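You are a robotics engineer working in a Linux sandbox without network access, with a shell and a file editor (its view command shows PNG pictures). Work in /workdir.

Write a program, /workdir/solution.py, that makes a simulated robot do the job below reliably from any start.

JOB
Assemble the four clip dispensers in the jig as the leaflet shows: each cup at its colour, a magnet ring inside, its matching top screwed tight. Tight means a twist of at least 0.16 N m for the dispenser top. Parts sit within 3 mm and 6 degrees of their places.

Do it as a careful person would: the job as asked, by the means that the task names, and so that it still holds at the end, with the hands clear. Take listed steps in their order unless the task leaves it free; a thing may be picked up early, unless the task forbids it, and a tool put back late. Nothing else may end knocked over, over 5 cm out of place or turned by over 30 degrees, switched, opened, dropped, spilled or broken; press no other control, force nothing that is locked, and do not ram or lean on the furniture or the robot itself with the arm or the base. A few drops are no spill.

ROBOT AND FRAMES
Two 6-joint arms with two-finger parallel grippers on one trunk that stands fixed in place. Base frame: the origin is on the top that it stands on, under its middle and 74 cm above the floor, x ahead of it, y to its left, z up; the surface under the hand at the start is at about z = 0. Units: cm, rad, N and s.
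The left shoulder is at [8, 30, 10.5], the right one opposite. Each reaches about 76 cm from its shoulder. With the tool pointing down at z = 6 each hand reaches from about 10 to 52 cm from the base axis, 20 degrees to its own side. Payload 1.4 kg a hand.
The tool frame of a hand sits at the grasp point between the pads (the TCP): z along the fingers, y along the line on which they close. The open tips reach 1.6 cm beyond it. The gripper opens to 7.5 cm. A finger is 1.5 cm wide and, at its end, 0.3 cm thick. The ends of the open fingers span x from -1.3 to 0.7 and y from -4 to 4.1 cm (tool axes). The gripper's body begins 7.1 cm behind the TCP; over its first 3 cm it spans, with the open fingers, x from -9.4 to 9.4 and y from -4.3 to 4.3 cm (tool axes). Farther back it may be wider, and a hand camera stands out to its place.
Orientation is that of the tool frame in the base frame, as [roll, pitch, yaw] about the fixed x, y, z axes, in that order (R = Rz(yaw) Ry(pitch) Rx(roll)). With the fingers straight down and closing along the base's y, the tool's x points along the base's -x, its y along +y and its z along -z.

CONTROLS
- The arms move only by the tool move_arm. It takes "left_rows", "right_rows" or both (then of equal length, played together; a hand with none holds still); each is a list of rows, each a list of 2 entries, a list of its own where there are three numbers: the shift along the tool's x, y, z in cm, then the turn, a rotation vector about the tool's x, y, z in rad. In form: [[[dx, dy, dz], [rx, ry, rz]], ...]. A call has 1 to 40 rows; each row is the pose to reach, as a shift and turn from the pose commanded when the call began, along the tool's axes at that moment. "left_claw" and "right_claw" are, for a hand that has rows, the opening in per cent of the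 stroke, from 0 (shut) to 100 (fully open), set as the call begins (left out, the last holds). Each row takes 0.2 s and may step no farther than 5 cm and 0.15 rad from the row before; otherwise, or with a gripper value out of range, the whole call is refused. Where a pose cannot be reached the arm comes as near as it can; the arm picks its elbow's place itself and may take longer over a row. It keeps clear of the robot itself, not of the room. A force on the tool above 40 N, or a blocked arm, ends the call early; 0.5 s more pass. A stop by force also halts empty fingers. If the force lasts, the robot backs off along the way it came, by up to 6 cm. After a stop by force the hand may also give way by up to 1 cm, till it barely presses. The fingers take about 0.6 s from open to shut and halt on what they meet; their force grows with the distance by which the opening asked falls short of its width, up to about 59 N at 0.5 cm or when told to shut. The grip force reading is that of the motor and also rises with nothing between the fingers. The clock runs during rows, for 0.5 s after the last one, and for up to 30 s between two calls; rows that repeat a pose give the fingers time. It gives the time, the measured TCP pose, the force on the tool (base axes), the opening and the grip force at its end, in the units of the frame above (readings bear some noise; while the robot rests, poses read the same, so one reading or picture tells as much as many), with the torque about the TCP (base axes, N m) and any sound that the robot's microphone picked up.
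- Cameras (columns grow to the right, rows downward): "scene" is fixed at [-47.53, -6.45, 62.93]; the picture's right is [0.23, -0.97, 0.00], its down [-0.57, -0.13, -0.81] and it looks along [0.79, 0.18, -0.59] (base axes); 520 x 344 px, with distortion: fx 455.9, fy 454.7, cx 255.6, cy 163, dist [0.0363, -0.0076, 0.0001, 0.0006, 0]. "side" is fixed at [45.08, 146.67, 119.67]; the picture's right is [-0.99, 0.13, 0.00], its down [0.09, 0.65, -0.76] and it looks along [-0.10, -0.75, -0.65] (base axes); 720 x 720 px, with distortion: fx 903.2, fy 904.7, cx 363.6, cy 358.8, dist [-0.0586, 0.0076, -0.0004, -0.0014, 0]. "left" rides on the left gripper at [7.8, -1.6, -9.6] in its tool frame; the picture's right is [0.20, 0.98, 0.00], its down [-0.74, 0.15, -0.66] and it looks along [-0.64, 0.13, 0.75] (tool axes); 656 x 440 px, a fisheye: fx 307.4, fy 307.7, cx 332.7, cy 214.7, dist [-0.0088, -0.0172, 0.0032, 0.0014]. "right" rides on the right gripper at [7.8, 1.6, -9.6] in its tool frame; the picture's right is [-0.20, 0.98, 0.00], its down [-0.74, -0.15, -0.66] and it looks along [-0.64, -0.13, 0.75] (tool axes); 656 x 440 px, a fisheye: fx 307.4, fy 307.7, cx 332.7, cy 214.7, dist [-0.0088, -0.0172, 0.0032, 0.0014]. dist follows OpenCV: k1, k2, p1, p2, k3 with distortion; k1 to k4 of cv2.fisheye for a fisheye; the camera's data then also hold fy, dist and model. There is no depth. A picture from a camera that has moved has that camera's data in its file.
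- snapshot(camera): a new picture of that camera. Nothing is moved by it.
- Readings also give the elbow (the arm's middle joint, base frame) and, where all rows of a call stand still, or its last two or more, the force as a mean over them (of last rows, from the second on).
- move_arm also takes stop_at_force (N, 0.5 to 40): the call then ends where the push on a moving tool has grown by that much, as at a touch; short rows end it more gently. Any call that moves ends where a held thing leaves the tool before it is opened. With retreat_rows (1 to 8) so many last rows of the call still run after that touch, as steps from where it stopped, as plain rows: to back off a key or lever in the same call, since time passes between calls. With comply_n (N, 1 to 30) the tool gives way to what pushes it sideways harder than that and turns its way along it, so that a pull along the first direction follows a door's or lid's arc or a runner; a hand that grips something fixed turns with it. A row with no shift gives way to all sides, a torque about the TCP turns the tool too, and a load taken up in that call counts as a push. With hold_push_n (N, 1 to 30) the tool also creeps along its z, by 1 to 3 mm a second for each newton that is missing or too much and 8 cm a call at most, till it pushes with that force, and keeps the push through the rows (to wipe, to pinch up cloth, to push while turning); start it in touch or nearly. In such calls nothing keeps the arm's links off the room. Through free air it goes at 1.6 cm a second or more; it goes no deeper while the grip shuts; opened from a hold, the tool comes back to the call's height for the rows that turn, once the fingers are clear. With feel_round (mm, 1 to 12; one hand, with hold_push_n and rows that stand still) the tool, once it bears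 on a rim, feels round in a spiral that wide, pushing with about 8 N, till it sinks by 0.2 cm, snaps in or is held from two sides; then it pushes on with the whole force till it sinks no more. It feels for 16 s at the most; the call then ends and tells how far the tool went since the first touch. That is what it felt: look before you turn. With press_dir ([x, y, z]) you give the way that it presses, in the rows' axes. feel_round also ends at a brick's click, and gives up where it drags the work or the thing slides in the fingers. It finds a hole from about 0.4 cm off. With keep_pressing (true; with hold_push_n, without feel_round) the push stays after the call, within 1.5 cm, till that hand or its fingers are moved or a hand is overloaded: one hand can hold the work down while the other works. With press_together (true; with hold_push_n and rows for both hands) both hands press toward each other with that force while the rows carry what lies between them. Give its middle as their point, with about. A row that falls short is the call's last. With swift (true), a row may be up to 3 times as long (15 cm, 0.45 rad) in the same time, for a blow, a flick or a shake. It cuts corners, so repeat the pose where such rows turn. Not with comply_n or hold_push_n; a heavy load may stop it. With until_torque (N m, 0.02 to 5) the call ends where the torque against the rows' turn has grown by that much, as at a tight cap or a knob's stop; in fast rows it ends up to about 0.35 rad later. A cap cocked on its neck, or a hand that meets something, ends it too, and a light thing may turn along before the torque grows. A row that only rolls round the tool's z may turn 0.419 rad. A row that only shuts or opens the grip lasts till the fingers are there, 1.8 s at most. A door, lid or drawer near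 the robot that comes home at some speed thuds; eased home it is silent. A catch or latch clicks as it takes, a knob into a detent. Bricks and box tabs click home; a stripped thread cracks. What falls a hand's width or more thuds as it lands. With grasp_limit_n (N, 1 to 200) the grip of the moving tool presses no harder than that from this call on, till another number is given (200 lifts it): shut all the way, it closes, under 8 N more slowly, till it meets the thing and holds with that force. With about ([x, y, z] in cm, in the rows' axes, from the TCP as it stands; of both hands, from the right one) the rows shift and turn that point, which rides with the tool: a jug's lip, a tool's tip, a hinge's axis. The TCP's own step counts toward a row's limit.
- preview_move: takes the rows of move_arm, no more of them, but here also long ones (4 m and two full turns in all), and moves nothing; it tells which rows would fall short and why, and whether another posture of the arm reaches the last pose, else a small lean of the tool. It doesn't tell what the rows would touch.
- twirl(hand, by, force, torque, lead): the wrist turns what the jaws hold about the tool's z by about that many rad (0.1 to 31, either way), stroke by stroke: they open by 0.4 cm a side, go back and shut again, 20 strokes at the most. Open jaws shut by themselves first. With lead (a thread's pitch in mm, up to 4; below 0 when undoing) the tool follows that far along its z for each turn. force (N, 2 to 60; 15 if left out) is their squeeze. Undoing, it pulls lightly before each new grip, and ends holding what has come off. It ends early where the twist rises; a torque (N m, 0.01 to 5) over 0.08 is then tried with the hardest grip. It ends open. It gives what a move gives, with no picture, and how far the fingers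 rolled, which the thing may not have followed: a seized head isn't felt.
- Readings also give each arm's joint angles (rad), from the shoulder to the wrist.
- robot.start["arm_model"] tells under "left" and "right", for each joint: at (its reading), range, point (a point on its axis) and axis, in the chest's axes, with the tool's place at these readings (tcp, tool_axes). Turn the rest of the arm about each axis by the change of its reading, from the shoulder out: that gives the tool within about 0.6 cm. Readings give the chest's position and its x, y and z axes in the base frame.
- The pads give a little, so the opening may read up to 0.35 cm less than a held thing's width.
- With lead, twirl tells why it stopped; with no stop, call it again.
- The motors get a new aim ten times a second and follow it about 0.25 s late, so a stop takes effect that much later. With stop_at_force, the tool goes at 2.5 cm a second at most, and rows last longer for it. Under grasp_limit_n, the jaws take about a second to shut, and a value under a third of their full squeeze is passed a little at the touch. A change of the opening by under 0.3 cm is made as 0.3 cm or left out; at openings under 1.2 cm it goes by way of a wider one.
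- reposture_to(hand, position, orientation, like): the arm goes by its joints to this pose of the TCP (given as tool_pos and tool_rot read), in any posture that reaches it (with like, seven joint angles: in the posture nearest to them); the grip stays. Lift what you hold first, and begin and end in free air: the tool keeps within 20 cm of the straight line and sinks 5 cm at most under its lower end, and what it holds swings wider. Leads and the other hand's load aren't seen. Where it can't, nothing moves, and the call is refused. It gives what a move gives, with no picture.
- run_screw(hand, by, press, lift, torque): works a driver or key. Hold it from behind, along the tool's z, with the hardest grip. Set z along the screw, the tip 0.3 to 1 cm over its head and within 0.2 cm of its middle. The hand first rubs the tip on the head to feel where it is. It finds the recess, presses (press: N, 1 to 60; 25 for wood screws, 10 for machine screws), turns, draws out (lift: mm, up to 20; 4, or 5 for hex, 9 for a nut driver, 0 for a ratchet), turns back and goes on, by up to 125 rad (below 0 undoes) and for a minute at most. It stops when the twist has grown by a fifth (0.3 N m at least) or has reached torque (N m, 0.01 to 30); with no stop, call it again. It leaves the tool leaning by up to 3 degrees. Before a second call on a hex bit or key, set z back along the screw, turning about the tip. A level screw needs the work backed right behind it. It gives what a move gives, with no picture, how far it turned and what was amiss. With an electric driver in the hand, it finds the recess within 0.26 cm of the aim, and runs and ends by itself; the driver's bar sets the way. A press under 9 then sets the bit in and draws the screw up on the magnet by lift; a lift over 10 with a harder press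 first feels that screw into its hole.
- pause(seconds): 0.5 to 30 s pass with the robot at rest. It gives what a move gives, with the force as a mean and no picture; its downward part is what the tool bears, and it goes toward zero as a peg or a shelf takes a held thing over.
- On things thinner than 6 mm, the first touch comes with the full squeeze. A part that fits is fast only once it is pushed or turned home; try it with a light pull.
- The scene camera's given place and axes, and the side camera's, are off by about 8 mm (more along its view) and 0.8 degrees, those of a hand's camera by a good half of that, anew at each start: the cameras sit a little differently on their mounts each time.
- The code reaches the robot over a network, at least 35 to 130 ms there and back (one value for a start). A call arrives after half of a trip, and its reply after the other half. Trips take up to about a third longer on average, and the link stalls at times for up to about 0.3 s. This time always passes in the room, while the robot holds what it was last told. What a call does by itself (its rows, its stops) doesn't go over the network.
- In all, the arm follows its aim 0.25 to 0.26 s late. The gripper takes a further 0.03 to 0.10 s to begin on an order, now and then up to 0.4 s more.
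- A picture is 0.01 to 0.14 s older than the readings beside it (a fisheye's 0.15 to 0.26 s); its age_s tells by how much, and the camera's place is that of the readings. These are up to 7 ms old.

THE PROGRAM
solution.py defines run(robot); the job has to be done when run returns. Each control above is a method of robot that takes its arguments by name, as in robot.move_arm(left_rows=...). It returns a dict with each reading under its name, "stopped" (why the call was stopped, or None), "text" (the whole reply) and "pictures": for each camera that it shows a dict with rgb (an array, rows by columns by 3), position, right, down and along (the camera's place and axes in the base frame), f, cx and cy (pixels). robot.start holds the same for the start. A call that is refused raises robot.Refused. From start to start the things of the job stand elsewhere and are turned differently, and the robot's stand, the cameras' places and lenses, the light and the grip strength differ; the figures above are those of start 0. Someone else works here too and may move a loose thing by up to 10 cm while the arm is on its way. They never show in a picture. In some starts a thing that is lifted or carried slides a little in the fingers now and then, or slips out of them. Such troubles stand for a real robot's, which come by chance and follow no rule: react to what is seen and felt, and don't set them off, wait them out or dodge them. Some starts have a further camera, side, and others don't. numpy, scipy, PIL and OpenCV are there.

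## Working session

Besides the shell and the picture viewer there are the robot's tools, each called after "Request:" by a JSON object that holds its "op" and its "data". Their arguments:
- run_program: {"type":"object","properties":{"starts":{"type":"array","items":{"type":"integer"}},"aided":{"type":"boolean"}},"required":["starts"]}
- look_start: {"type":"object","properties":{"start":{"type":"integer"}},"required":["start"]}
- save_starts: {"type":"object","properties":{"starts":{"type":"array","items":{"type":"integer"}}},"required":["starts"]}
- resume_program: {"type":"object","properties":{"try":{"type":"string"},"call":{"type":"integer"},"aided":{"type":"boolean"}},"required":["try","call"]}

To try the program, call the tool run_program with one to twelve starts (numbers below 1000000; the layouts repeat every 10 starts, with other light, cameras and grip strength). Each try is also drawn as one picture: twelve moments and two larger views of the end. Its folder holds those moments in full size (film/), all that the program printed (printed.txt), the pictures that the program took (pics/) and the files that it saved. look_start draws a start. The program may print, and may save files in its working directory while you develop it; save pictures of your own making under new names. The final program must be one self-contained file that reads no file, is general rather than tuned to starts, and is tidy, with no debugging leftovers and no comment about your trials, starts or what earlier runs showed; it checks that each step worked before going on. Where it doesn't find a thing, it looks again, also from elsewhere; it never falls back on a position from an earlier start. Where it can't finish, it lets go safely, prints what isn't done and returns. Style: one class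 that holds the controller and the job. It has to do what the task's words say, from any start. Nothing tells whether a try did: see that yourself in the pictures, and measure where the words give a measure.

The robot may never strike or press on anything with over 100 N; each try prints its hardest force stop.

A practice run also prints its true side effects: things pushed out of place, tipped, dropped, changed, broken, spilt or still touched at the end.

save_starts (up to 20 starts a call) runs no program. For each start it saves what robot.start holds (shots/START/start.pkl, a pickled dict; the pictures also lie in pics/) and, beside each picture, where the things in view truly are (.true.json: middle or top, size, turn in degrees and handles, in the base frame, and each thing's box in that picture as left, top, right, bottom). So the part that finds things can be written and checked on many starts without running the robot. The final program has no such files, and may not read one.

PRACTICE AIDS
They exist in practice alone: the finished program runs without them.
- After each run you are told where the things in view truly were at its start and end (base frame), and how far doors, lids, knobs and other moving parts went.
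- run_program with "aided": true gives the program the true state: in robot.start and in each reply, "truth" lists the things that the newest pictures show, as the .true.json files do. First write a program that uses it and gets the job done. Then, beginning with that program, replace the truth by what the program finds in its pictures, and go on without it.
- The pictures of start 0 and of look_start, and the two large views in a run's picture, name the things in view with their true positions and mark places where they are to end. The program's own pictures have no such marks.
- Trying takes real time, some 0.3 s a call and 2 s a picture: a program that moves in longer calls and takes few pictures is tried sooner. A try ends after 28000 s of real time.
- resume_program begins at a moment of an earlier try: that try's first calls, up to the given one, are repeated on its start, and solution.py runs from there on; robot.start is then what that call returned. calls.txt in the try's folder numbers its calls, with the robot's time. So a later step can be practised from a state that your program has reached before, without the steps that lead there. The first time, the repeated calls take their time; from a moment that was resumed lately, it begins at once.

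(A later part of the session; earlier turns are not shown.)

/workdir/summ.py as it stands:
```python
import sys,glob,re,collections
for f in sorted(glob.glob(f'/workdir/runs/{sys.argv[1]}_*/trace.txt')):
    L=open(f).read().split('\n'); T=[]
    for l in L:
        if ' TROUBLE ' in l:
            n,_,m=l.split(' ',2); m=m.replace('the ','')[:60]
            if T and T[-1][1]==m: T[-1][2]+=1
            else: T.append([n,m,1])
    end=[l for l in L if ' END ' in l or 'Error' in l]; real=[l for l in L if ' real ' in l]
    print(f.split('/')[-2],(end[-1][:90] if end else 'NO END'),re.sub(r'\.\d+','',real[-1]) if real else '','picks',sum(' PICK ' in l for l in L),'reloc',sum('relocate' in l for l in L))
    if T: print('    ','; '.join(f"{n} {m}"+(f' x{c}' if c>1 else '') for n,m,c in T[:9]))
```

View /workdir/v/m209.png

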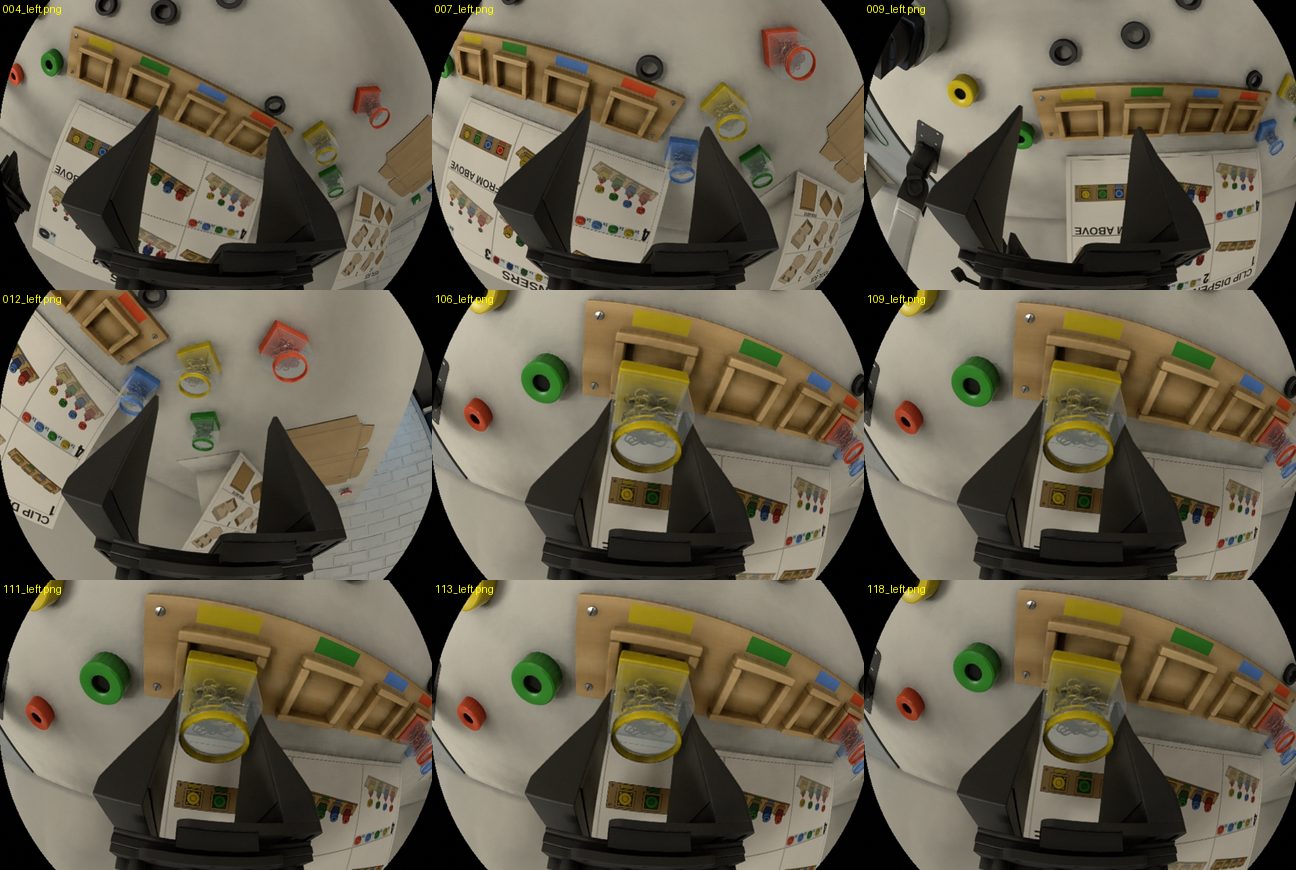

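Request:
{"op": "run_program", "data": {"starts": [209,220,221,222,223,224,226,227,228,229,239,249], "aided": true}}

```text
start 209: the program ran to its end; ended at 986 s after 535 calls; force stops 0; side effects: none; picture: runs/034_start209/film.png
truly, at the start (base frame, cm): dispenser cup middle [42.6, 40.8, 2.9], turned 178.0 degrees; magnet ring middle [41.4, 24.5, 0.5], turned -24.0 degrees; dispenser cup middle [56.3, 24.0, 2.9], turned -120.0 degrees; magnet ring middle [24.5, 21.6, 0.5], turned -34.0 degrees; dispenser cup middle [62.8, 36.4, 2.9], turned -150.0 degrees; magnet ring middle [24.0, 13.7, 0.5], turned -68.0 degrees; dispenser cup middle [49.2, 32.0, 2.9], turned -144.0 degrees; magnet ring middle [19.4, 6.6, 0.5], turned -66.0 degrees; dispenser top middle [17.8, -22.4, 1.0], turned -25.0 degrees; dispenser top middle [13.9, 15.5, 1.0], turned -38.0 degrees; dispenser top middle [22.0, -8.5, 1.0], turned -52.0 degrees; dispenser top middle [10.6, -6.3, 1.0], turned -47.0 degrees; leaflet middle [52.7, -0.5, 13.3], turned -136.0 degrees; postal box lid flap middle [55.8, 58.6, 0.2], turned to 0.0 degrees (shut 90.0, open 0.0); postal box left lid wing middle [69.4, 56.9, 0.2], turned to 0.0 degrees (shut 90.0, open 0.0); postal box lid middle [61.9, 64.7, 0.2], turned to 0.0 degrees (shut 90.0, open 0.0)
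truly, at the end (base frame, cm): dispenser cup middle [46.3, 19.4, 3.8], turned 134.0 degrees; magnet ring middle [27.2, 0.4, 6.8], turned -30.0 degrees; dispenser cup middle [40.0, 13.1, 3.8], turned -135.0 degrees; magnet ring middle [40.0, 13.1, 6.8], turned -60.0 degrees; dispenser cup middle [33.6, 6.7, 3.8], turned 134.0 degrees; magnet ring middle [46.2, 19.4, 6.8], turned -71.0 degrees; dispenser cup middle [27.2, 0.3, 3.8], turned 135.0 degrees; magnet ring middle [33.6, 6.7, 6.8], turned -53.0 degrees; dispenser top middle [46.3, 19.4, 6.7], turned 25.0 degrees; dispenser top middle [40.0, 13.1, 6.7], turned -116.0 degrees; dispenser top middle [33.6, 6.7, 6.7], turned -66.0 degrees; dispenser top middle [27.2, 0.3, 6.7], turned -73.0 degrees; green lead middle [-17.1, -33.6, 0.2]; postal box lid flap middle [55.8, 58.6, 0.2], turned to 0.0 degrees (shut 90.0, open 0.0); leaflet middle [52.7, -0.5, 13.3], turned -136.0 degrees
truly, parts that move: postal box lid flap turns from 90 (shut) to 0 (open) degrees: 0 at the start, 0 to 0 on the way, 0 at the end; postal box left lid wing turns from 90 (shut) to 0 (open) degrees: 0 at the start, 0 to 0 on the way, 0 at the end; postal box lid turns from 90 (shut) to 0 (open) degrees: 0 at the start, 0 to 0 on the way, 0 at the end; postal box right lid wing turns from 90 (shut) to 0 (open) degrees: 0 at the start, 0 to 0 on the way, 0 at the end; postal box left back ear turns from 90 (shut) to 0 (open) degrees: 0 at the start, 0 to 0 on the way, 0 at the end
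All four dispensers are assembled.

start 220: the program ran to its end; ended at 1208 s after 620 calls; force stops 0; side effects: none; picture: runs/034_start220/film.png
truly, at the start (base frame, cm): dispenser cup middle [54.8, 43.9, 2.9], turned -146.0 degrees; magnet ring middle [33.9, 27.8, 0.5], turned -45.0 degrees; dispenser cup middle [57.8, 16.5, 2.9], turned -124.0 degrees; magnet ring middle [36.9, 21.8, 0.5], turned -67.0 degrees; dispenser cup middle [54.1, 28.0, 2.9], turned -101.0 degrees; magnet ring middle [32.5, 17.2, 0.5], turned -36.0 degrees; dispenser cup middle [51.4, 37.3, 2.9], turned -143.0 degrees; magnet ring middle [26.3, 11.0, 0.5], turned -23.0 degrees; dispenser top middle [9.4, -17.6, 1.0], turned -80.0 degrees; dispenser top middle [15.2, 11.4, 1.0], turned -75.0 degrees; dispenser top middle [13.4, -2.5, 1.0], turned -46.0 degrees; dispenser top middle [19.4, -7.2, 1.0], turned -23.0 degrees; leaflet middle [56.6, -8.8, 13.3], turned -136.0 degrees; postal box lid flap middle [55.8, 58.6, 0.2], turned to 0.0 degrees (shut 90.0, open 0.0); postal box left lid wing middle [69.4, 56.9, 0.2], turned to 0.0 degrees (shut 90.0, open 0.0); postal box lid middle [61.9, 64.7, 0.2], turned to 0.0 degrees (shut 90.0, open 0.0)
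truly, at the end (base frame, cm): dispenser cup middle [46.3, 19.5, 3.8], turned 134.0 degrees; magnet ring middle [46.3, 19.4, 6.8], turned -88.0 degrees; dispenser cup middle [39.9, 13.1, 3.8], turned 134.0 degrees; magnet ring middle [33.6, 6.7, 6.8], turned -99.0 degrees; dispenser cup middle [33.6, 6.7, 3.8], turned -136.0 degrees; magnet ring middle [27.2, 0.4, 6.8], turned -57.0 degrees; dispenser cup middle [27.2, 0.3, 3.8], turned 134.0 degrees; magnet ring middle [39.9, 13.1, 6.8], turned -28.0 degrees; dispenser top middle [46.3, 19.5, 6.7], turned -33.0 degrees; dispenser top middle [39.9, 13.1, 6.7], turned -123.0 degrees; dispenser top middle [33.6, 6.7, 6.7], turned -79.0 degrees; dispenser top middle [27.2, 0.3, 6.7], turned -64.0 degrees; green lead middle [-17.1, -33.6, 0.2]; postal box lid flap middle [55.8, 58.6, 0.2], turned to 0.0 degrees (shut 90.0, open 0.0)
truly, parts that move: postal box lid flap turns from 90 (shut) to 0 (open) degrees: 0 at the start, 0 to 0 on the way, 0 at the end; postal box left lid wing turns from 90 (shut) to 0 (open) degrees: 0 at the start, 0 to 0 on the way, 0 at the end; postal box lid turns from 90 (shut) to 0 (open) degrees: 0 at the start, 0 to 0 on the way, 0 at the end; postal box right lid wing turns from 90 (shut) to 0 (open) degrees: 0 at the start, 0 to 0 on the way, 0 at the end
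All four dispensers are assembled.

start 221: the program ran to its end; ended at 971 s after 489 calls; force stops 0; side effects: none; picture: runs/034_start221/film.png
truly, at the start (base frame, cm): dispenser cup middle [45.2, 40.4, 2.9], turned -113.0 degrees; magnet ring middle [25.8, 29.9, 0.5], turned -57.0 degrees; dispenser cup middle [54.6, 15.8, 2.9], turned -147.0 degrees; magnet ring middle [31.5, 21.4, 0.5], turned -76.0 degrees; dispenser cup middle [64.3, 37.3, 2.9], turned -154.0 degrees; magnet ring middle [28.5, 16.1, 0.5], turned -60.0 degrees; dispenser cup middle [51.7, 28.4, 2.9], turned -124.0 degrees; magnet ring middle [19.4, 3.0, 0.5], turned -23.0 degrees; dispenser top middle [25.3, -17.3, 1.0], turned -12.0 degrees; dispenser top middle [12.4, 0.4, 1.0], turned -32.0 degrees; dispenser top middle [18.8, -5.9, 1.0], turned -69.0 degrees; dispenser top middle [8.1, -9.8, 1.0], turned -39.0 degrees; postal box lid flap middle [55.8, 58.6, 0.2], turned to 0.0 degrees (shut 90.0, open 0.0); leaflet middle [58.0, -4.2, 13.3], turned -139.0 degrees; postal box left lid wing middle [69.4, 56.9, 0.2], turned to 0.0 degrees (shut 90.0, open 0.0); postal box lid middle [61.9, 64.7, 0.2], turned to 0.0 degrees (shut 90.0, open 0.0)
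truly, at the end (base frame, cm): dispenser cup middle [46.3, 19.4, 3.8], turned -136.0 degrees; magnet ring middle [46.2, 19.4, 6.8], turned -106.0 degrees; dispenser cup middle [40.0, 13.1, 3.8], turned -136.0 degrees; magnet ring middle [33.6, 6.7, 6.8], turned -106.0 degrees; dispenser cup middle [33.6, 6.7, 3.8], turned 134.0 degrees; magnet ring middle [40.0, 13.1, 6.8], turned -71.0 degrees; dispenser cup middle [27.2, 0.4, 3.8], turned -136.0 degrees; magnet ring middle [27.2, 0.4, 6.8], turned -25.0 degrees; dispenser top middle [46.3, 19.4, 6.7], turned -21.0 degrees; dispenser top middle [40.0, 13.1, 6.7], turned -66.0 degrees; dispenser top middle [33.6, 6.7, 6.7], turned -96.0 degrees; dispenser top middle [27.2, 0.3, 6.7], turned -48.0 degrees; green lead middle [-17.1, -33.6, 0.2]; postal box lid flap middle [55.8, 58.6, 0.2], turned to 0.0 degrees (shut 90.0, open 0.0)
truly, parts that move: postal box lid flap turns from 90 (shut) to 0 (open) degrees: 0 at the start, 0 to 0 on the way, 0 at the end; postal box left lid wing turns from 90 (shut) to 0 (open) degrees: 0 at the start, 0 to 0 on the way, 0 at the end; postal box lid turns from 90 (shut) to 0 (open) degrees: 0 at the start, 0 to 0 on the way, 0 at the end; postal box right lid wing turns from 90 (shut) to 0 (open) degrees: 0 at the start, 0 to 0 on the way, 0 at the end; postal box back wall turns from 90 (shut) to 0 (open) degrees: -0 at the start, -0 to -0 on the way, -0 at the end; postal box left back ear turns from 90 (shut) to 0 (open) degrees: 0 at the start, 0 to 0 on the way, 0 at the end
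All four dispensers are assembled.

start 222: the program ran to its end; ended at 1012 s after 509 calls; force stops 0; side effects: none; picture: runs/034_start222/film.png
truly, at the start (base frame, cm): dispenser cup middle [54.5, 43.5, 2.9], turned -119.0 degrees; magnet ring middle [41.6, 29.3, 0.5], turned -16.0 degrees; dispenser cup middle [54.3, 27.9, 2.9], turned -153.0 degrees; magnet ring middle [33.7, 20.4, 0.5], turned -46.0 degrees; dispenser cup middle [64.4, 27.0, 2.9], turned -149.0 degrees; magnet ring middle [26.2, 16.5, 0.5], turned -32.0 degrees; dispenser cup middle [34.4, 32.7, 2.9], turned -138.0 degrees; magnet ring middle [18.9, 6.9, 0.5], turned -69.0 degrees; dispenser top middle [24.9, -21.7, 1.0], turned -33.0 degrees; dispenser top middle [9.9, 8.8, 1.0], turned -72.0 degrees; dispenser top middle [18.3, -14.1, 1.0], turned -64.0 degrees; dispenser top middle [14.6, -2.7, 1.0], turned -42.0 degrees; leaflet middle [52.7, -0.2, 13.3], turned -128.0 degrees; postal box lid flap middle [55.8, 58.6, 0.2], turned to 0.0 degrees (shut 90.0, open 0.0); postal box left lid wing middle [69.4, 56.9, 0.2], turned to 0.0 degrees (shut 90.0, open 0.0); postal box lid middle [61.9, 64.7, 0.2], turned to 0.0 degrees (shut 90.0, open 0.0)
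truly, at the end (base frame, cm): dispenser cup middle [46.3, 19.4, 3.8], turned -136.0 degrees; magnet ring middle [46.4, 19.5, 6.8], turned -63.0 degrees; dispenser cup middle [40.0, 13.1, 3.8], turned 134.0 degrees; magnet ring middle [33.6, 6.7, 6.8], turned -75.0 degrees; dispenser cup middle [33.6, 6.7, 3.8], turned 134.0 degrees; magnet ring middle [27.2, 0.3, 6.8], turned -46.0 degrees; dispenser cup middle [27.2, 0.3, 3.8], turned 134.0 degrees; magnet ring middle [40.0, 13.1, 6.8], turned -55.0 degrees; dispenser top middle [46.3, 19.4, 6.7], turned -42.0 degrees; dispenser top middle [40.0, 13.1, 6.7], turned -103.0 degrees; dispenser top middle [33.6, 6.7, 6.7], turned -101.0 degrees; dispenser top middle [27.2, 0.3, 6.7], turned -67.0 degrees; green lead middle [-17.1, -33.6, 0.2]; postal box lid flap middle [55.8, 58.6, 0.2], turned to 0.0 degrees (shut 90.0, open 0.0); leaflet middle [52.7, -0.2, 13.3], turned -128.0 degrees
truly, parts that move: postal box lid flap turns from 90 (shut) to 0 (open) degrees: 0 at the start, 0 to 0 on the way, 0 at the end; postal box left lid wing turns from 90 (shut) to 0 (open) degrees: 0 at the start, 0 to 0 on the way, 0 at the end; postal box lid turns from 90 (shut) to 0 (open) degrees: 0 at the start, 0 to 0 on the way, 0 at the end; postal box right lid wing turns from 90 (shut) to 0 (open) degrees: 0 at the start, 0 to 0 on the way, 0 at the end
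All four dispensers are assembled.

start 223: the program ran to its end; ended at 1042 s after 514 calls; force stops 0; side effects: none; picture: runs/034_start223/film.png
truly, at the start (base frame, cm): dispenser cup middle [57.1, 43.9, 2.9], turned -147.0 degrees; magnet ring middle [23.4, 24.2, 0.5], turned -9.0 degrees; dispenser cup middle [55.1, 29.5, 2.9], turned -155.0 degrees; magnet ring middle [32.1, 20.1, 0.5], turned -46.0 degrees; dispenser cup middle [70.8, 22.8, 2.9], turned -121.0 degrees; magnet ring middle [35.5, 24.3, 0.5], turned -55.0 degrees; dispenser cup middle [37.9, 40.1, 2.9], turned -98.0 degrees; magnet ring middle [17.9, 2.3, 0.5], turned -52.0 degrees; dispenser top middle [26.5, -18.8, 1.0], turned -8.0 degrees; dispenser top middle [6.6, 9.3, 1.0], turned -64.0 degrees; dispenser top middle [17.0, -12.4, 1.0], turned -70.0 degrees; dispenser top middle [9.7, -17.1, 1.0], turned -54.0 degrees; leaflet middle [53.7, -2.9, 13.3], turned -154.0 degrees; postal box lid flap middle [55.8, 58.6, 0.2], turned to 0.0 degrees (shut 90.0, open 0.0); postal box left lid wing middle [69.4, 56.9, 0.2], turned to 0.0 degrees (shut 90.0, open 0.0); postal box lid middle [61.9, 64.7, 0.2], turned to 0.0 degrees (shut 90.0, open 0.0)
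truly, at the end (base frame, cm): dispenser cup middle [46.3, 19.4, 3.8], turned 134.0 degrees; magnet ring middle [27.2, 0.4, 6.8], turned -69.0 degrees; dispenser cup middle [40.0, 13.1, 3.8], turned 134.0 degrees; magnet ring middle [40.0, 13.1, 6.8], turned -87.0 degrees; dispenser cup middle [33.6, 6.7, 3.8], turned -136.0 degrees; magnet ring middle [33.6, 6.7, 6.8], turned -92.0 degrees; dispenser cup middle [27.2, 0.3, 3.8], turned -136.0 degrees; magnet ring middle [46.3, 19.4, 6.8], turned -31.0 degrees; dispenser top middle [46.3, 19.4, 6.7], turned -50.0 degrees; dispenser top middle [40.0, 13.1, 6.7], turned -131.0 degrees; dispenser top middle [33.6, 6.7, 6.7], turned -106.0 degrees; dispenser top middle [27.2, 0.3, 6.7], turned -87.0 degrees; green lead middle [-17.1, -33.6, 0.2]; postal box lid flap middle [55.8, 58.6, 0.2], turned to 0.0 degrees (shut 90.0, open 0.0)
truly, parts that move: postal box lid flap turns from 90 (shut) to 0 (open) degrees: 0 at the start, 0 to 0 on the way, 0 at the end; postal box left lid wing turns from 90 (shut) to 0 (open) degrees: 0 at the start, 0 to 0 on the way, 0 at the end; postal box lid turns from 90 (shut) to 0 (open) degrees: 0 at the start, 0 to 0 on the way, 0 at the end; postal box right lid wing turns from 90 (shut) to 0 (open) degrees: 0 at the start, 0 to 0 on the way, 0 at the end; postal box left back ear turns from 90 (shut) to 0 (open) degrees: 0 at the start, 0 to 0 on the way, 0 at the end
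All four dispensers are assembled.

start 224: the program ran to its end; ended at 983 s after 490 calls; force stops 0; side effects: none; picture: runs/034_start224/film.png
truly, at the start (base frame, cm): dispenser cup middle [46.1, 43.6, 2.9], turned -113.0 degrees; magnet ring middle [42.2, 30.4, 0.5], turned -35.0 degrees; dispenser cup middle [58.7, 19.9, 2.9], turned -152.0 degrees; magnet ring middle [35.9, 26.2, 0.5], turned -16.0 degrees; dispenser cup middle [53.9, 27.7, 2.9], turned -130.0 degrees; magnet ring middle [30.2, 18.5, 0.5], turned -31.0 degrees; dispenser cup middle [48.9, 33.8, 2.9], turned -117.0 degrees; magnet ring middle [23.7, 10.2, 0.5], turned -13.0 degrees; dispenser top middle [16.8, -21.4, 1.0], turned -32.0 degrees; dispenser top middle [10.5, 1.9, 1.0], turned -56.0 degrees; dispenser top middle [33.0, -10.8, 1.0], turned -53.0 degrees; dispenser top middle [17.1, -2.5, 1.0], turned -77.0 degrees; leaflet middle [63.8, 1.6, 13.3], turned -137.0 degrees; postal box lid flap middle [55.8, 58.6, 0.2], turned to 0.0 degrees (shut 90.0, open 0.0); postal box left lid wing middle [69.4, 56.9, 0.2], turned to 0.0 degrees (shut 90.0, open 0.0); postal box lid middle [61.9, 64.7, 0.2], turned to 0.0 degrees (shut 90.0, open 0.0)
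truly, at the end (base frame, cm): dispenser cup middle [46.3, 19.5, 3.8], turned -135.0 degrees; magnet ring middle [46.3, 19.5, 6.8], turned -80.0 degrees; dispenser cup middle [39.9, 13.0, 3.8], turned -135.0 degrees; magnet ring middle [39.9, 13.0, 6.8], turned -56.0 degrees; dispenser cup middle [33.6, 6.7, 3.8], turned -136.0 degrees; magnet ring middle [27.2, 0.4, 6.8], turned -52.0 degrees; dispenser cup middle [27.2, 0.3, 3.8], turned -136.0 degrees; magnet ring middle [33.6, 6.7, 6.8], turned -16.0 degrees; dispenser top middle [46.3, 19.5, 6.7], turned 2.0 degrees; dispenser top middle [39.9, 13.0, 6.7], turned -85.0 degrees; dispenser top middle [33.6, 6.7, 6.7], turned -73.0 degrees; dispenser top middle [27.2, 0.3, 6.7], turned -72.0 degrees; green lead middle [-17.1, -33.6, 0.2]; postal box lid flap middle [55.8, 58.6, 0.2], turned to 0.0 degrees (shut 90.0, open 0.0)
truly, parts that move: postal box lid flap turns from 90 (shut) to 0 (open) degrees: 0 at the start, 0 to 0 on the way, 0 at the end; postal box left lid wing turns from 90 (shut) to 0 (open) degrees: 0 at the start, 0 to 0 on the way, 0 at the end; postal box lid turns from 90 (shut) to 0 (open) degrees: 0 at the start, 0 to 0 on the way, 0 at the end; postal box right lid wing turns from 90 (shut) to 0 (open) degrees: 0 at the start, 0 to 0 on the way, 0 at the end
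All four dispensers are assembled.

start 226: the program ran to its end; ended at 1003 s after 504 calls; force stops 0; side effects: none; picture: runs/034_start226/film.png
truly, at the start (base frame, cm): dispenser cup middle [57.5, 40.1, 2.9], turned -176.0 degrees; magnet ring middle [38.2, 25.1, 0.5], turned -13.0 degrees; dispenser cup middle [54.8, 28.1, 2.9], turned -170.0 degrees; magnet ring middle [31.1, 16.9, 0.5], turned -45.0 degrees; dispenser cup middle [65.3, 32.5, 2.9], turned -132.0 degrees; magnet ring middle [29.0, 22.8, 0.5], turned -59.0 degrees; dispenser cup middle [39.3, 35.0, 2.9], turned -117.0 degrees; magnet ring middle [20.3, 8.3, 0.5], turned -11.0 degrees; dispenser top middle [20.4, -25.8, 1.0], turned -77.0 degrees; dispenser top middle [15.6, 2.4, 1.0], turned -13.0 degrees; dispenser top middle [29.2, -9.0, 1.0], turned -60.0 degrees; dispenser top middle [6.5, 9.5, 1.0], turned -34.0 degrees; leaflet middle [60.9, 2.2, 13.3], turned -149.0 degrees; postal box lid flap middle [55.8, 58.6, 0.2], turned to 0.0 degrees (shut 90.0, open 0.0); postal box left lid wing middle [69.4, 56.9, 0.2], turned to 0.0 degrees (shut 90.0, open 0.0); postal box lid middle [61.9, 64.7, 0.2], turned to 0.0 degrees (shut 90.0, open 0.0)
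truly, at the end (base frame, cm): dispenser cup middle [46.3, 19.4, 3.8], turned 134.0 degrees; magnet ring middle [46.3, 19.5, 6.8], turned -51.0 degrees; dispenser cup middle [39.9, 13.1, 3.8], turned 135.0 degrees; magnet ring middle [40.0, 13.0, 6.8], turned -62.0 degrees; dispenser cup middle [33.6, 6.7, 3.8], turned -136.0 degrees; magnet ring middle [33.6, 6.7, 6.8], turned -92.0 degrees; dispenser cup middle [27.2, 0.3, 3.8], turned -136.0 degrees; magnet ring middle [27.2, 0.4, 6.8], turned -2.0 degrees; dispenser top middle [46.3, 19.4, 6.7], turned -35.0 degrees; dispenser top middle [39.9, 13.1, 6.7], turned -54.0 degrees; dispenser top middle [33.6, 6.7, 6.7], turned -111.0 degrees; dispenser top middle [27.2, 0.3, 6.7], turned -101.0 degrees; green lead middle [-17.1, -33.6, 0.2]; postal box lid flap middle [55.8, 58.6, 0.2], turned to 0.0 degrees (shut 90.0, open 0.0)
truly, parts that move: postal box lid flap turns from 90 (shut) to 0 (open) degrees: 0 at the start, 0 to 0 on the way, 0 at the end; postal box left lid wing turns from 90 (shut) to 0 (open) degrees: 0 at the start, 0 to 0 on the way, 0 at the end; postal box lid turns from 90 (shut) to 0 (open) degrees: 0 at the start, 0 to 0 on the way, 0 at the end; postal box right lid wing turns from 90 (shut) to 0 (open) degrees: 0 at the start, 0 to 0 on the way, 0 at the end; postal box left back ear turns from 90 (shut) to 0 (open) degrees: 0 at the start, 0 to 0 on the way, 0 at the end
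All four dispensers are assembled.

start 227: the program ran to its end; ended at 1002 s after 516 calls; force stops 0; side effects: none; picture: runs/034_start227/film.png
truly, at the start (base frame, cm): dispenser cup middle [41.1, 41.1, 2.9], turned 179.0 degrees; magnet ring middle [34.4, 26.5, 0.5], turned -51.0 degrees; dispenser cup middle [54.1, 27.1, 2.9], turned -164.0 degrees; magnet ring middle [34.9, 19.6, 0.5], turned -54.0 degrees; dispenser cup middle [65.4, 34.3, 2.9], turned -99.0 degrees; magnet ring middle [26.9, 15.3, 0.5], turned -23.0 degrees; dispenser cup middle [45.5, 32.7, 2.9], turned -166.0 degrees; magnet ring middle [17.7, 19.3, 0.5], turned -64.0 degrees; dispenser top middle [15.8, -17.8, 1.0], turned -21.0 degrees; dispenser top middle [13.3, 2.8, 1.0], turned -16.0 degrees; dispenser top middle [30.2, -8.8, 1.0], turned -62.0 degrees; dispenser top middle [9.1, -10.3, 1.0], turned -41.0 degrees; leaflet middle [55.9, -5.7, 13.3], turned -140.0 degrees; postal box lid flap middle [55.8, 58.6, 0.2], turned to 0.0 degrees (shut 90.0, open 0.0); postal box left lid wing middle [69.4, 56.9, 0.2], turned to 0.0 degrees (shut 90.0, open 0.0); postal box lid middle [61.9, 64.7, 0.2], turned to 0.0 degrees (shut 90.0, open 0.0)
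truly, at the end (base frame, cm): dispenser cup middle [46.3, 19.4, 3.8], turned 134.0 degrees; magnet ring middle [40.0, 13.1, 6.8], turned -92.0 degrees; dispenser cup middle [40.0, 13.1, 3.8], turned 134.0 degrees; magnet ring middle [33.6, 6.7, 6.8], turned -91.0 degrees; dispenser cup middle [33.6, 6.7, 3.8], turned -136.0 degrees; magnet ring middle [46.3, 19.4, 6.8], turned -35.0 degrees; dispenser cup middle [27.2, 0.4, 3.8], turned 135.0 degrees; magnet ring middle [27.2, 0.4, 6.8], turned -112.0 degrees; dispenser top middle [46.3, 19.4, 6.7], turned -15.0 degrees; dispenser top middle [40.0, 13.1, 6.7], turned -53.0 degrees; dispenser top middle [33.6, 6.7, 6.7], turned -9.0 degrees; dispenser top middle [27.2, 0.4, 6.7], turned -51.0 degrees; postal box lid flap middle [55.8, 58.6, 0.2], turned to 0.0 degrees (shut 90.0, open 0.0)
truly, parts that move: postal box lid flap turns from 90 (shut) to 0 (open) degrees: 0 at the start, 0 to 0 on the way, 0 at the end; postal box left lid wing turns from 90 (shut) to 0 (open) degrees: 0 at the start, 0 to 0 on the way, 0 at the end; postal box lid turns from 90 (shut) to 0 (open) degrees: 0 at the start, 0 to 0 on the way, 0 at the end; postal box right lid wing turns from 90 (shut) to 0 (open) degrees: 0 at the start, 0 to 0 on the way, 0 at the end; postal box back wall turns from 90 (shut) to 0 (open) degrees: -0 at the start, -0 to -0 on the way, -0 at the end; postal box left back ear turns from 90 (shut) to 0 (open) degrees: 0 at the start, 0 to 0 on the way, 0 at the end
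All four dispensers are assembled.

start 228: the program ran to its end; ended at 929 s after 492 calls; force stops 0; side effects: none; picture: runs/034_start228/film.png
truly, at the start (base frame, cm): dispenser cup middle [47.6, 46.6, 2.9], turned -141.0 degrees; magnet ring middle [43.5, 28.1, 0.5], turned -46.0 degrees; dispenser cup middle [56.9, 27.4, 2.9], turned -166.0 degrees; magnet ring middle [30.9, 16.5, 0.5], turned -40.0 degrees; dispenser cup middle [65.1, 36.9, 2.9], turned -159.0 degrees; magnet ring middle [25.9, 12.8, 0.5], turned -56.0 degrees; dispenser cup middle [41.4, 34.9, 2.9], turned -106.0 degrees; magnet ring middle [17.9, 14.1, 0.5], turned -14.0 degrees; dispenser top middle [10.1, -17.7, 1.0], turned -55.0 degrees; dispenser top middle [7.5, 9.6, 1.0], turned -40.0 degrees; dispenser top middle [16.7, 0.8, 1.0], turned -25.0 degrees; dispenser top middle [7.8, -6.8, 1.0], turned -42.0 degrees; postal box lid flap middle [55.8, 58.6, 0.2], turned to 0.0 degrees (shut 90.0, open 0.0); leaflet middle [56.1, -3.6, 13.3], turned -122.0 degrees; postal box left lid wing middle [69.4, 56.9, 0.2], turned to 0.0 degrees (shut 90.0, open 0.0); postal box lid middle [61.9, 64.7, 0.2], turned to 0.0 degrees (shut 90.0, open 0.0)
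truly, at the end (base frame, cm): dispenser cup middle [46.3, 19.4, 3.8], turned 134.0 degrees; magnet ring middle [27.2, 0.4, 6.8], turned -61.0 degrees; dispenser cup middle [39.9, 13.0, 3.8], turned 134.0 degrees; magnet ring middle [40.0, 13.0, 6.8], turned -57.0 degrees; dispenser cup middle [33.6, 6.7, 3.8], turned 134.0 degrees; magnet ring middle [46.4, 19.4, 6.8], turned -62.0 degrees; dispenser cup middle [27.2, 0.3, 3.8], turned -135.0 degrees; magnet ring middle [33.6, 6.7, 6.8], turned -20.0 degrees; dispenser top middle [46.3, 19.4, 6.7], turned -52.0 degrees; dispenser top middle [39.9, 13.0, 6.7], turned -110.0 degrees; dispenser top middle [33.6, 6.7, 6.7], turned -81.0 degrees; dispenser top middle [27.2, 0.3, 6.7], turned -155.0 degrees; postal box lid flap middle [55.8, 58.6, 0.2], turned to 0.0 degrees (shut 90.0, open 0.0); green lead middle [-17.1, -33.6, 0.2]
truly, parts that move: postal box lid flap turns from 90 (shut) to 0 (open) degrees: 0 at the start, 0 to 0 on the way, 0 at the end; postal box left lid wing turns from 90 (shut) to 0 (open) degrees: 0 at the start, 0 to 0 on the way, 0 at the end; postal box lid turns from 90 (shut) to 0 (open) degrees: 0 at the start, 0 to 0 on the way, 0 at the end; postal box right lid wing turns from 90 (shut) to 0 (open) degrees: 0 at the start, 0 to 0 on the way, 0 at the end; postal box left back ear turns from 90 (shut) to 0 (open) degrees: 0 at the start, 0 to 0 on the way, 0 at the end
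All four dispensers are assembled.

start 229: the program ran to its end; ended at 807 s after 587 calls; force stops 0; side effects: none; picture: runs/034_start229/film.png
truly, at the start (base frame, cm): dispenser cup middle [42.6, 40.8, 2.9], turned 178.0 degrees; magnet ring middle [41.4, 24.5, 0.5], turned -24.0 degrees; dispenser cup middle [56.3, 24.0, 2.9], turned -120.0 degrees; magnet ring middle [24.5, 21.6, 0.5], turned -34.0 degrees; dispenser cup middle [62.8, 36.4, 2.9], turned -150.0 degrees; magnet ring middle [24.0, 13.7, 0.5], turned -68.0 degrees; dispenser cup middle [49.2, 32.0, 2.9], turned -144.0 degrees; magnet ring middle [19.4, 6.6, 0.5], turned -66.0 degrees; dispenser top middle [17.8, -22.4, 1.0], turned -25.0 degrees; dispenser top middle [13.9, 15.5, 1.0], turned -38.0 degrees; dispenser top middle [22.0, -8.5, 1.0], turned -52.0 degrees; dispenser top middle [10.6, -6.3, 1.0], turned -47.0 degrees; leaflet middle [52.7, -0.5, 13.3], turned -136.0 degrees; postal box lid flap middle [55.8, 58.6, 0.2], turned to 0.0 degrees (shut 90.0, open 0.0); postal box left lid wing middle [69.4, 56.9, 0.2], turned to 0.0 degrees (shut 90.0, open 0.0); postal box lid middle [61.9, 64.7, 0.2], turned to 0.0 degrees (shut 90.0, open 0.0)
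truly, at the end (base frame, cm): dispenser cup middle [46.4, 19.4, 3.8], turned 135.0 degrees; magnet ring middle [41.4, 24.5, 0.5], turned -24.0 degrees; dispenser cup middle [40.0, 13.1, 3.8], turned -135.0 degrees; magnet ring middle [31.0, 21.0, 0.5], turned -31.0 degrees; dispenser cup middle [33.6, 6.8, 3.8], turned 135.0 degrees; magnet ring middle [46.4, 19.5, 6.8], turned -70.0 degrees; dispenser cup middle [27.3, 0.4, 3.8], turned 134.0 degrees; magnet ring middle [19.4, 6.6, 0.5], turned -66.0 degrees; dispenser top middle [17.8, -22.4, 1.0], turned -25.0 degrees; dispenser top middle [13.9, 15.5, 1.0], turned -38.0 degrees; dispenser top middle [22.0, -8.5, 1.0], turned -52.0 degrees; dispenser top middle [10.6, -6.3, 1.0], turned -47.0 degrees; green lead middle [-17.1, -33.6, 0.2]; postal box lid flap middle [55.8, 58.6, 0.2], turned to 0.0 degrees (shut 90.0, open 0.0); leaflet middle [52.7, -0.5, 13.3], turned -136.0 degrees
truly, parts that move: postal box lid flap turns from 90 (shut) to 0 (open) degrees: 0 at the start, 0 to 0 on the way, 0 at the end; postal box left lid wing turns from 90 (shut) to 0 (open) degrees: 0 at the start, 0 to 0 on the way, 0 at the end; postal box lid turns from 90 (shut) to 0 (open) degrees: 0 at the start, 0 to 0 on the way, 0 at the end; postal box right lid wing turns from 90 (shut) to 0 (open) degrees: 0 at the start, 0 to 0 on the way, 0 at the end; postal box left back ear turns from 90 (shut) to 0 (open) degrees: 0 at the start, 0 to 0 on the way, 0 at the end
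Stopped because the ring rests on the cup's rim. Not done: the blue dispenser's ring, the green dispenser's ring, the yellow dispenser's ring, the red dispenser's top, the blue dispenser's top, the green dispenser's top, the yellow dispenser's top

start 239: the program ran to its end; ended at 819 s after 579 calls; force stops 0; side effects: none; picture: runs/034_start239/film.png
truly, at the start (base frame, cm): dispenser cup middle [42.6, 40.8, 2.9], turned 178.0 degrees; magnet ring middle [41.4, 24.5, 0.5], turned -24.0 degrees; dispenser cup middle [56.3, 24.0, 2.9], turned -120.0 degrees; magnet ring middle [24.5, 21.6, 0.5], turned -34.0 degrees; dispenser cup middle [62.8, 36.4, 2.9], turned -150.0 degrees; magnet ring middle [24.0, 13.7, 0.5], turned -68.0 degrees; dispenser cup middle [49.2, 32.0, 2.9], turned -144.0 degrees; magnet ring middle [19.4, 6.6, 0.5], turned -66.0 degrees; dispenser top middle [17.8, -22.4, 1.0], turned -25.0 degrees; dispenser top middle [13.9, 15.5, 1.0], turned -38.0 degrees; dispenser top middle [22.0, -8.5, 1.0], turned -52.0 degrees; dispenser top middle [10.6, -6.3, 1.0], turned -47.0 degrees; leaflet middle [52.7, -0.5, 13.3], turned -136.0 degrees; postal box lid flap middle [55.8, 58.6, 0.2], turned to 0.0 degrees (shut 90.0, open 0.0); postal box left lid wing middle [69.4, 56.9, 0.2], turned to 0.0 degrees (shut 90.0, open 0.0); postal box lid middle [61.9, 64.7, 0.2], turned to 0.0 degrees (shut 90.0, open 0.0)
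truly, at the end (base frame, cm): dispenser cup middle [46.3, 19.5, 3.8], turned 135.0 degrees; magnet ring middle [41.4, 24.5, 0.5], turned -24.0 degrees; dispenser cup middle [40.0, 13.1, 3.8], turned -136.0 degrees; magnet ring middle [24.5, 21.6, 0.5], turned -34.0 degrees; dispenser cup middle [33.6, 6.7, 3.8], turned 135.0 degrees; magnet ring middle [42.5, 32.1, 0.5], turned -20.0 degrees; dispenser cup middle [27.2, 0.4, 3.8], turned 134.0 degrees; magnet ring middle [19.4, 6.6, 0.5], turned -66.0 degrees; dispenser top middle [17.8, -22.4, 1.0], turned -25.0 degrees; dispenser top middle [13.9, 15.5, 1.0], turned -38.0 degrees; dispenser top middle [22.0, -8.5, 1.0], turned -52.0 degrees; dispenser top middle [10.6, -6.3, 1.0], turned -47.0 degrees; green lead middle [-17.1, -33.6, 0.2]; postal box lid flap middle [55.8, 58.6, 0.2], turned to 0.0 degrees (shut 90.0, open 0.0); leaflet middle [52.7, -0.5, 13.3], turned -136.0 degrees
truly, parts that move: postal box lid flap turns from 90 (shut) to 0 (open) degrees: 0 at the start, 0 to 0 on the way, 0 at the end; postal box left lid wing turns from 90 (shut) to 0 (open) degrees: 0 at the start, 0 to 0 on the way, 0 at the end; postal box lid turns from 90 (shut) to 0 (open) degrees: 0 at the start, 0 to 0 on the way, 0 at the end; postal box right lid wing turns from 90 (shut) to 0 (open) degrees: 0 at the start, 0 to 0 on the way, 0 at the end; postal box left back ear turns from 90 (shut) to 0 (open) degrees: 0 at the start, 0 to 0 on the way, 0 at the end
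Stopped because the ring rests on the cup's rim. Not done: the red dispenser's ring, the blue dispenser's ring, the green dispenser's ring, the yellow dispenser's ring, the red dispenser's top, the blue dispenser's top, the green dispenser's top, the yellow dispenser's top

start 249: the program ran to its end; ended at 969 s after 488 calls; force stops 0; side effects: none; picture: runs/034_start249/film.png
truly, at the start (base frame, cm): dispenser cup middle [42.6, 40.8, 2.9], turned 178.0 degrees; magnet ring middle [41.4, 24.5, 0.5], turned -24.0 degrees; dispenser cup middle [56.3, 24.0, 2.9], turned -120.0 degrees; magnet ring middle [24.5, 21.6, 0.5], turned -34.0 degrees; dispenser cup middle [62.8, 36.4, 2.9], turned -150.0 degrees; magnet ring middle [24.0, 13.7, 0.5], turned -68.0 degrees; dispenser cup middle [49.2, 32.0, 2.9], turned -144.0 degrees; magnet ring middle [19.4, 6.6, 0.5], turned -66.0 degrees; dispenser top middle [17.8, -22.4, 1.0], turned -25.0 degrees; dispenser top middle [13.9, 15.5, 1.0], turned -38.0 degrees; dispenser top middle [22.0, -8.5, 1.0], turned -52.0 degrees; dispenser top middle [10.6, -6.3, 1.0], turned -47.0 degrees; leaflet middle [52.7, -0.5, 13.3], turned -136.0 degrees; postal box lid flap middle [55.8, 58.6, 0.2], turned to 0.0 degrees (shut 90.0, open 0.0); postal box left lid wing middle [69.4, 56.9, 0.2], turned to 0.0 degrees (shut 90.0, open 0.0); postal box lid middle [61.9, 64.7, 0.2], turned to 0.0 degrees (shut 90.0, open 0.0)
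truly, at the end (base frame, cm): dispenser cup middle [46.3, 19.4, 3.8], turned 135.0 degrees; magnet ring middle [27.2, 0.4, 6.8], turned -30.0 degrees; dispenser cup middle [39.9, 13.1, 3.8], turned -136.0 degrees; magnet ring middle [46.2, 19.4, 6.8], turned -49.0 degrees; dispenser cup middle [33.6, 6.7, 3.8], turned 134.0 degrees; magnet ring middle [33.6, 6.7, 6.8], turned -72.0 degrees; dispenser cup middle [27.3, 0.3, 3.8], turned 135.0 degrees; magnet ring middle [39.9, 13.0, 6.8], turned -47.0 degrees; dispenser top middle [46.3, 19.4, 6.7], turned 25.0 degrees; dispenser top middle [39.9, 13.1, 6.7], turned -115.0 degrees; dispenser top middle [33.6, 6.7, 6.7], turned -66.0 degrees; dispenser top middle [27.3, 0.3, 6.7], turned -73.0 degrees; green lead middle [-17.1, -33.6, 0.2]; postal box lid flap middle [55.8, 58.6, 0.2], turned to 0.0 degrees (shut 90.0, open 0.0); leaflet middle [52.7, -0.5, 13.3], turned -136.0 degrees
truly, parts that move: postal box lid flap turns from 90 (shut) to 0 (open) degrees: 0 at the start, 0 to 0 on the way, 0 at the end; postal box left lid wing turns from 90 (shut) to 0 (open) degrees: 0 at the start, 0 to 0 on the way, 0 at the end; postal box lid turns from 90 (shut) to 0 (open) degrees: 0 at the start, 0 to 0 on the way, 0 at the end; postal box right lid wing turns from 90 (shut) to 0 (open) degrees: 0 at the start, 0 to 0 on the way, 0 at the end; postal box left back ear turns from 90 (shut) to 0 (open) degrees: 0 at the start, 0 to 0 on the way, 0 at the end
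All four dispensers are assembled.
```

```bash
cd /workdir && python3 summ.py 034 | cut -c1-260; grep -n "TROUBLE" runs/034_start239/trace.txt | head -5; sed -n 1,75p runs/034_start239/trace.txt | cut -c1-220
```

```text
034_start209 535 END [] 535 real 1189 cpu 53 sim 986 picks 16 reloc 5
     113 cup is no longer where it was; 203 ring rests on cup's rim
034_start220 620 END [] 620 real 1317 cpu 102 sim 1208 picks 24 reloc 7
     62 cup rests on pocket's rim; 114 left arm was stopped: stopped in row 7 (left hand): held thi; 141 something is in way of cup; 445 top is no longer where it was; 494 left arm was stopped: stopped in row 17 (left hand): held th; 509 top is not between fin
034_start221 489 END [] 489 real 1126 cpu 52 sim 970 picks 16 reloc 4
     150 ring is no longer where it was
034_start222 509 END [] 509 real 1196 cpu 52 sim 1011 picks 18 reloc 7
     105 cup has slid in fingers; 137 something is in way of cup
034_start223 514 END [] 514 real 1177 cpu 57 sim 1042 picks 18 reloc 8
     444 top is not between fingers; 454 top is no longer where it was
034_start224 490 END [] 490 real 1179 cpu 59 sim 983 picks 16 reloc 10
034_start226 504 END [] 504 real 1203 cpu 65 sim 1003 picks 17 reloc 6
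     110 left arm was stopped: stopped in row 12 (left hand): held th
034_start227 516 END [] 516 real 1197 cpu 52 sim 1001 picks 17 reloc 5
034_start228 492 END [] 492 real 1077 cpu 52 sim 929 picks 15 reloc 6
034_start229 587 END [('ring', 1), ('ring', 2), ('ring', 3), ('top', 0), ('top', 1), ('top', 2), ('top' 587 real 1071 cpu 61 sim 806 picks 9 reloc 1
     115 cup is no longer where it was; 186 ring rests on cup's rim x35
034_start239 579 END [('ring', 0), ('ring', 1), ('ring', 2), ('ring', 3), ('top', 0), ('top', 1), ('top 579 real 1075 cpu 58 sim 819 picks 8 reloc 1
     103 cup is no longer where it was; 174 ring rests on cup's rim x35
034_start249 488 END [] 488 real 1135 cpu 50 sim 969 picks 15 reloc 5
187:103 TROUBLE the cup is no longer where it was
317:174 TROUBLE the ring rests on the cup's rim
342:186 TROUBLE the ring rests on the cup's rim
375:202 TROUBLE the ring rests on the cup's rim
400:214 TROUBLE the ring rests on the cup's rim
2 travel left [31. 19. 17.] 9 short -9.49 zmax 17.00
4 travel left [40. 26. 14.] 8 short -11.38 zmax 16.90
6 mount [ 6.66 -1.62 -8.17]
6 travel left [21.  7. 15.] 15 short -9.35 zmax 14.60
8 travel left [42. 33. 16.] 18 short -10.13 zmax 15.56
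10 jig [37.52  9.54] 46.38 [265, 235, 258, 21] board [46.33  6.57] -134.54
10   new cup red [42.66 40.66] 89.66 z 0.01 lean 0.02 94 0.92 []
10   new cup yellow [49.42 31.98] 37.93 z 0.01 lean 0.01 93 0.91 []
10   new ring black [41.86 24.31] -0.00 z -0.00 lean 0.00 48 0.89 []
10   new ring black [24.66 13.  ] -0.00 z 0.00 lean 0.00 34 0.92 []
10   new top green [23.19 -9.12] -0.00 z -0.00 lean 0.00 64 0.97 []
10   new cup blue [56.73 24.17] 61.62 z 0.00 lean 0.03 101 1.00 []
10   new cup green [62.95 36.76] 31.73 z 0.01 lean 0.01 72 0.97 []
10   new ring black [20.23  5.84] -0.00 z 0.00 lean 0.00 51 0.91 []
10   new top yellow [11.82 -7.21] -0.00 z -0.00 lean 0.00 66 0.97 []
10   new cup blue [54.56 26.  ] 61.64 z -0.02 lean 0.04 78 0.95 [([57.0, 24.0], np.float64(1.0))]
10   new cup green [60.69 38.25] 31.20 z -0.01 lean 0.03 96 0.95 [([63.0, 37.0], np.float64(0.97))]
10 travel left [28. 36. 16.] 10 short -6.96 zmax 15.62
11 travel right [ 18. -38.  16.] 11 short -1.05 zmax 16.00
12 travel right [ 24. -24.  15.] 15 short -2.20 zmax 16.00
14 travel right [ 15. -12.  16.] 14 short -2.12 zmax 16.00
16 travel right [20. -2. 16.] 13 short -8.13 zmax 16.00
18 mount [ 6.62  1.42 -8.68]
18 relocate 153 0.99 [ 0.31  0.38 -0.28  1.15 -1.67  1.97] [58, 66, 68, 70, 264, 264, 264, 264]
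18   new ring black [25.01 21.09] 0.00 z -0.00 lean 0.01 50 0.98 []
18   new top red [ 19.27 -23.17] -0.00 z -0.01 lean 0.01 51 1.00 []
18   new top blue [14.53 14.65] 0.00 z -0.00 lean 0.00 68 1.00 []
18 MARK
18 t 40.60
18    TRUTH 
18 PICK left cup red [40.93 42.18] yaw 0.04 tilt 6.88 room 3.04 cost 0.14 cup
18 travel right [ 18. -38.  16.] 25 short -1.77 zmax 16.09
19 travel left [40.04 42.17  8.62] 10 short -0.29 zmax 15.39
21   look 77/1.00 cy56/0.95 rb38/0.75 [-0.2  -0.64 -0.04 -0.45  0.05 -0.4 ]
21   new cup blue [56.59 24.2 ] 61.35 z -0.01 lean 0.02 52 0.63 [([55.0, 26.0], np.float64(0.95))]
21   new cup green [62.67 36.7 ] 31.95 z -0.01 lean 0.00 65 0.97 [([61.0, 38.0], np.float64(0.95))]
23   look 37/0.95 cr82/0.95 cy48/0.98 rb25/0.66 [-0.04  0.22 -0.1  -0.11 -0.16  0.17]
23  line_up 0 miss [ 0.02 -0.64  0.03  0.27  0.25  0.74] h 0.42 rest tilt 2.35 [ 0.    0.63  0.    0.35 -1.9   1.09]
25   look 55/1.00 cr83/0.97 cy47/0.98 rb28/0.67 [-0.03  0.03 -0.04  0.07  0.12 -0.04]
25  line_up 1 miss [-0.02 -0.05  0.01  0.02  0.05  0.05] h 0.81 rest tilt 0.19 [ 0.    1.29  0.    0.08 -0.15  0.08]
27   look 50/1.00 cb30/0.75 cr85/0.99 cy35/1.00 [ 0.09 -0.17  0.07  0.16 -0.02  0.15]
27  at grasp [-0.03 -0.04 -0.01 -0.1  -0.05 -0.24]
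28  closed 4.34 27.20
30   load 67 0.96 [ 0.03  0.23 -0.01 -0.11  0.21 -0.31] 1
30   look 63/1.00 cb63/0.91 cy73/0.97 rb36/0.72 [-0.03  0.07  0.06 -0.   -0.03 -0.22]
30      held [0.2  0.23 3.67] true-est [ 0.08 -0.02 -0.09] tilt 0
30 MARK
30 t 66.70
30    TRUTH c[42.5,40.7,4.4]/0
30 OVER cup red 0.00
30  via 32.59 22.91 2.80
30 travel left [32.24 22.92  6.47] 16 short -0.70 zmax 6.19
32   load 65 0.93 [-0.02  0.01  0.01 -0.04 -0.03 -0.04] 1
32   look 152/0.97 rb42/0.93 rb44/0.92 rb41/0.79 [ 0.45  0.35 -0.05  0.19  0.03  0.21]
32      held [0.2  0.24 3.67] true-est [ 0.05 -0.03 -0.03] tilt 0
32 travel left [46.49 19.32  7.67] 21 short -0.06 zmax 7.44
34   load 68 0.97 [ 0.04 -0.02 -0.02  0.03  0.1  -0.35] 1
34   look 119/0.98 cb94/0.93 cy67/0.92 rb16/1.00 [ 0.    0.2  -0.05  0.02  0.11 -0.26]
34      held [0.22 0.22 3.68] true-est [ 0.12 -0.04 -0.02] tilt 0
34  line_up 0 miss [ 0.08 -0.14 -0.01 -0.84 -2.95 -0.04] h 2.02 rest tilt 2.82 [ 0.    2.88  0.   -0.27 -0.39  0.03]
36   load 66 0.94 [ 0.01 -0.02 -0.02  0.16 -0.06  0.31] 1
36   look 107/0.98 cb86/0.91 cg67/1.00 cy56/0.92 [ 0.07  0.13 -0.04 -0.2  -0.06  0.11]
36      held [0.21 0.21 3.68] true-est [ 0.08 -0.02  0.01] tilt 1
36  line_up 1 miss [-0.05 -0.1   0.    0.38  0.31  0.28] h 0.39 rest tilt 0.73 [ 0.    0.54  0.    0.01 -0.31  0.34]
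38   load 67 0.96 [ 0.01 -0.01 -0.02  0.04  0.06  0.07] 1
38   look 109/0.98 cb87/0.93 cg66/0.97 cy58/0.95 [ 0.05  0.04  0.02  0.18 -0.13 -0.04]
38      held [0.21 0.21 3.68] true-est [ 0.1  -0.05  0.  ] tilt 1
38  line_up 2 miss [ 0.06 -0.03 -0.01  0.55 -0.01 -0.11] h 0.39 rest tilt 0.66 [ 0.    0.56  0.   -0.15 -0.07 -0.09]
40   load 44 1.00 [-0.01  0.02  0.   -0.21 -0.01  0.03] 1
40   look 106/0.98 cb73/0.92 cg43/0.84 cy50/0.93 [-0.04 -0.    0.03 -0.1  -0.02  0.09]
40      held [0.21 0.23 3.68] true-est [ 0.09 -0.09 -0.07] tilt 1
40  load at [46.68 19.36  0.98] 0.89 [-0.1, -0.1, 1.7]
43   look 142/1.00 cb80/0.95 cy81/0.94 rb20/0.95 [-0.05 -0.16  0.01  0.16  0.1  -0.17]
43  placed True 54/0.89 [-0.03  0.03  0.    0.   -0.   -0.  ]
43 MARK
```

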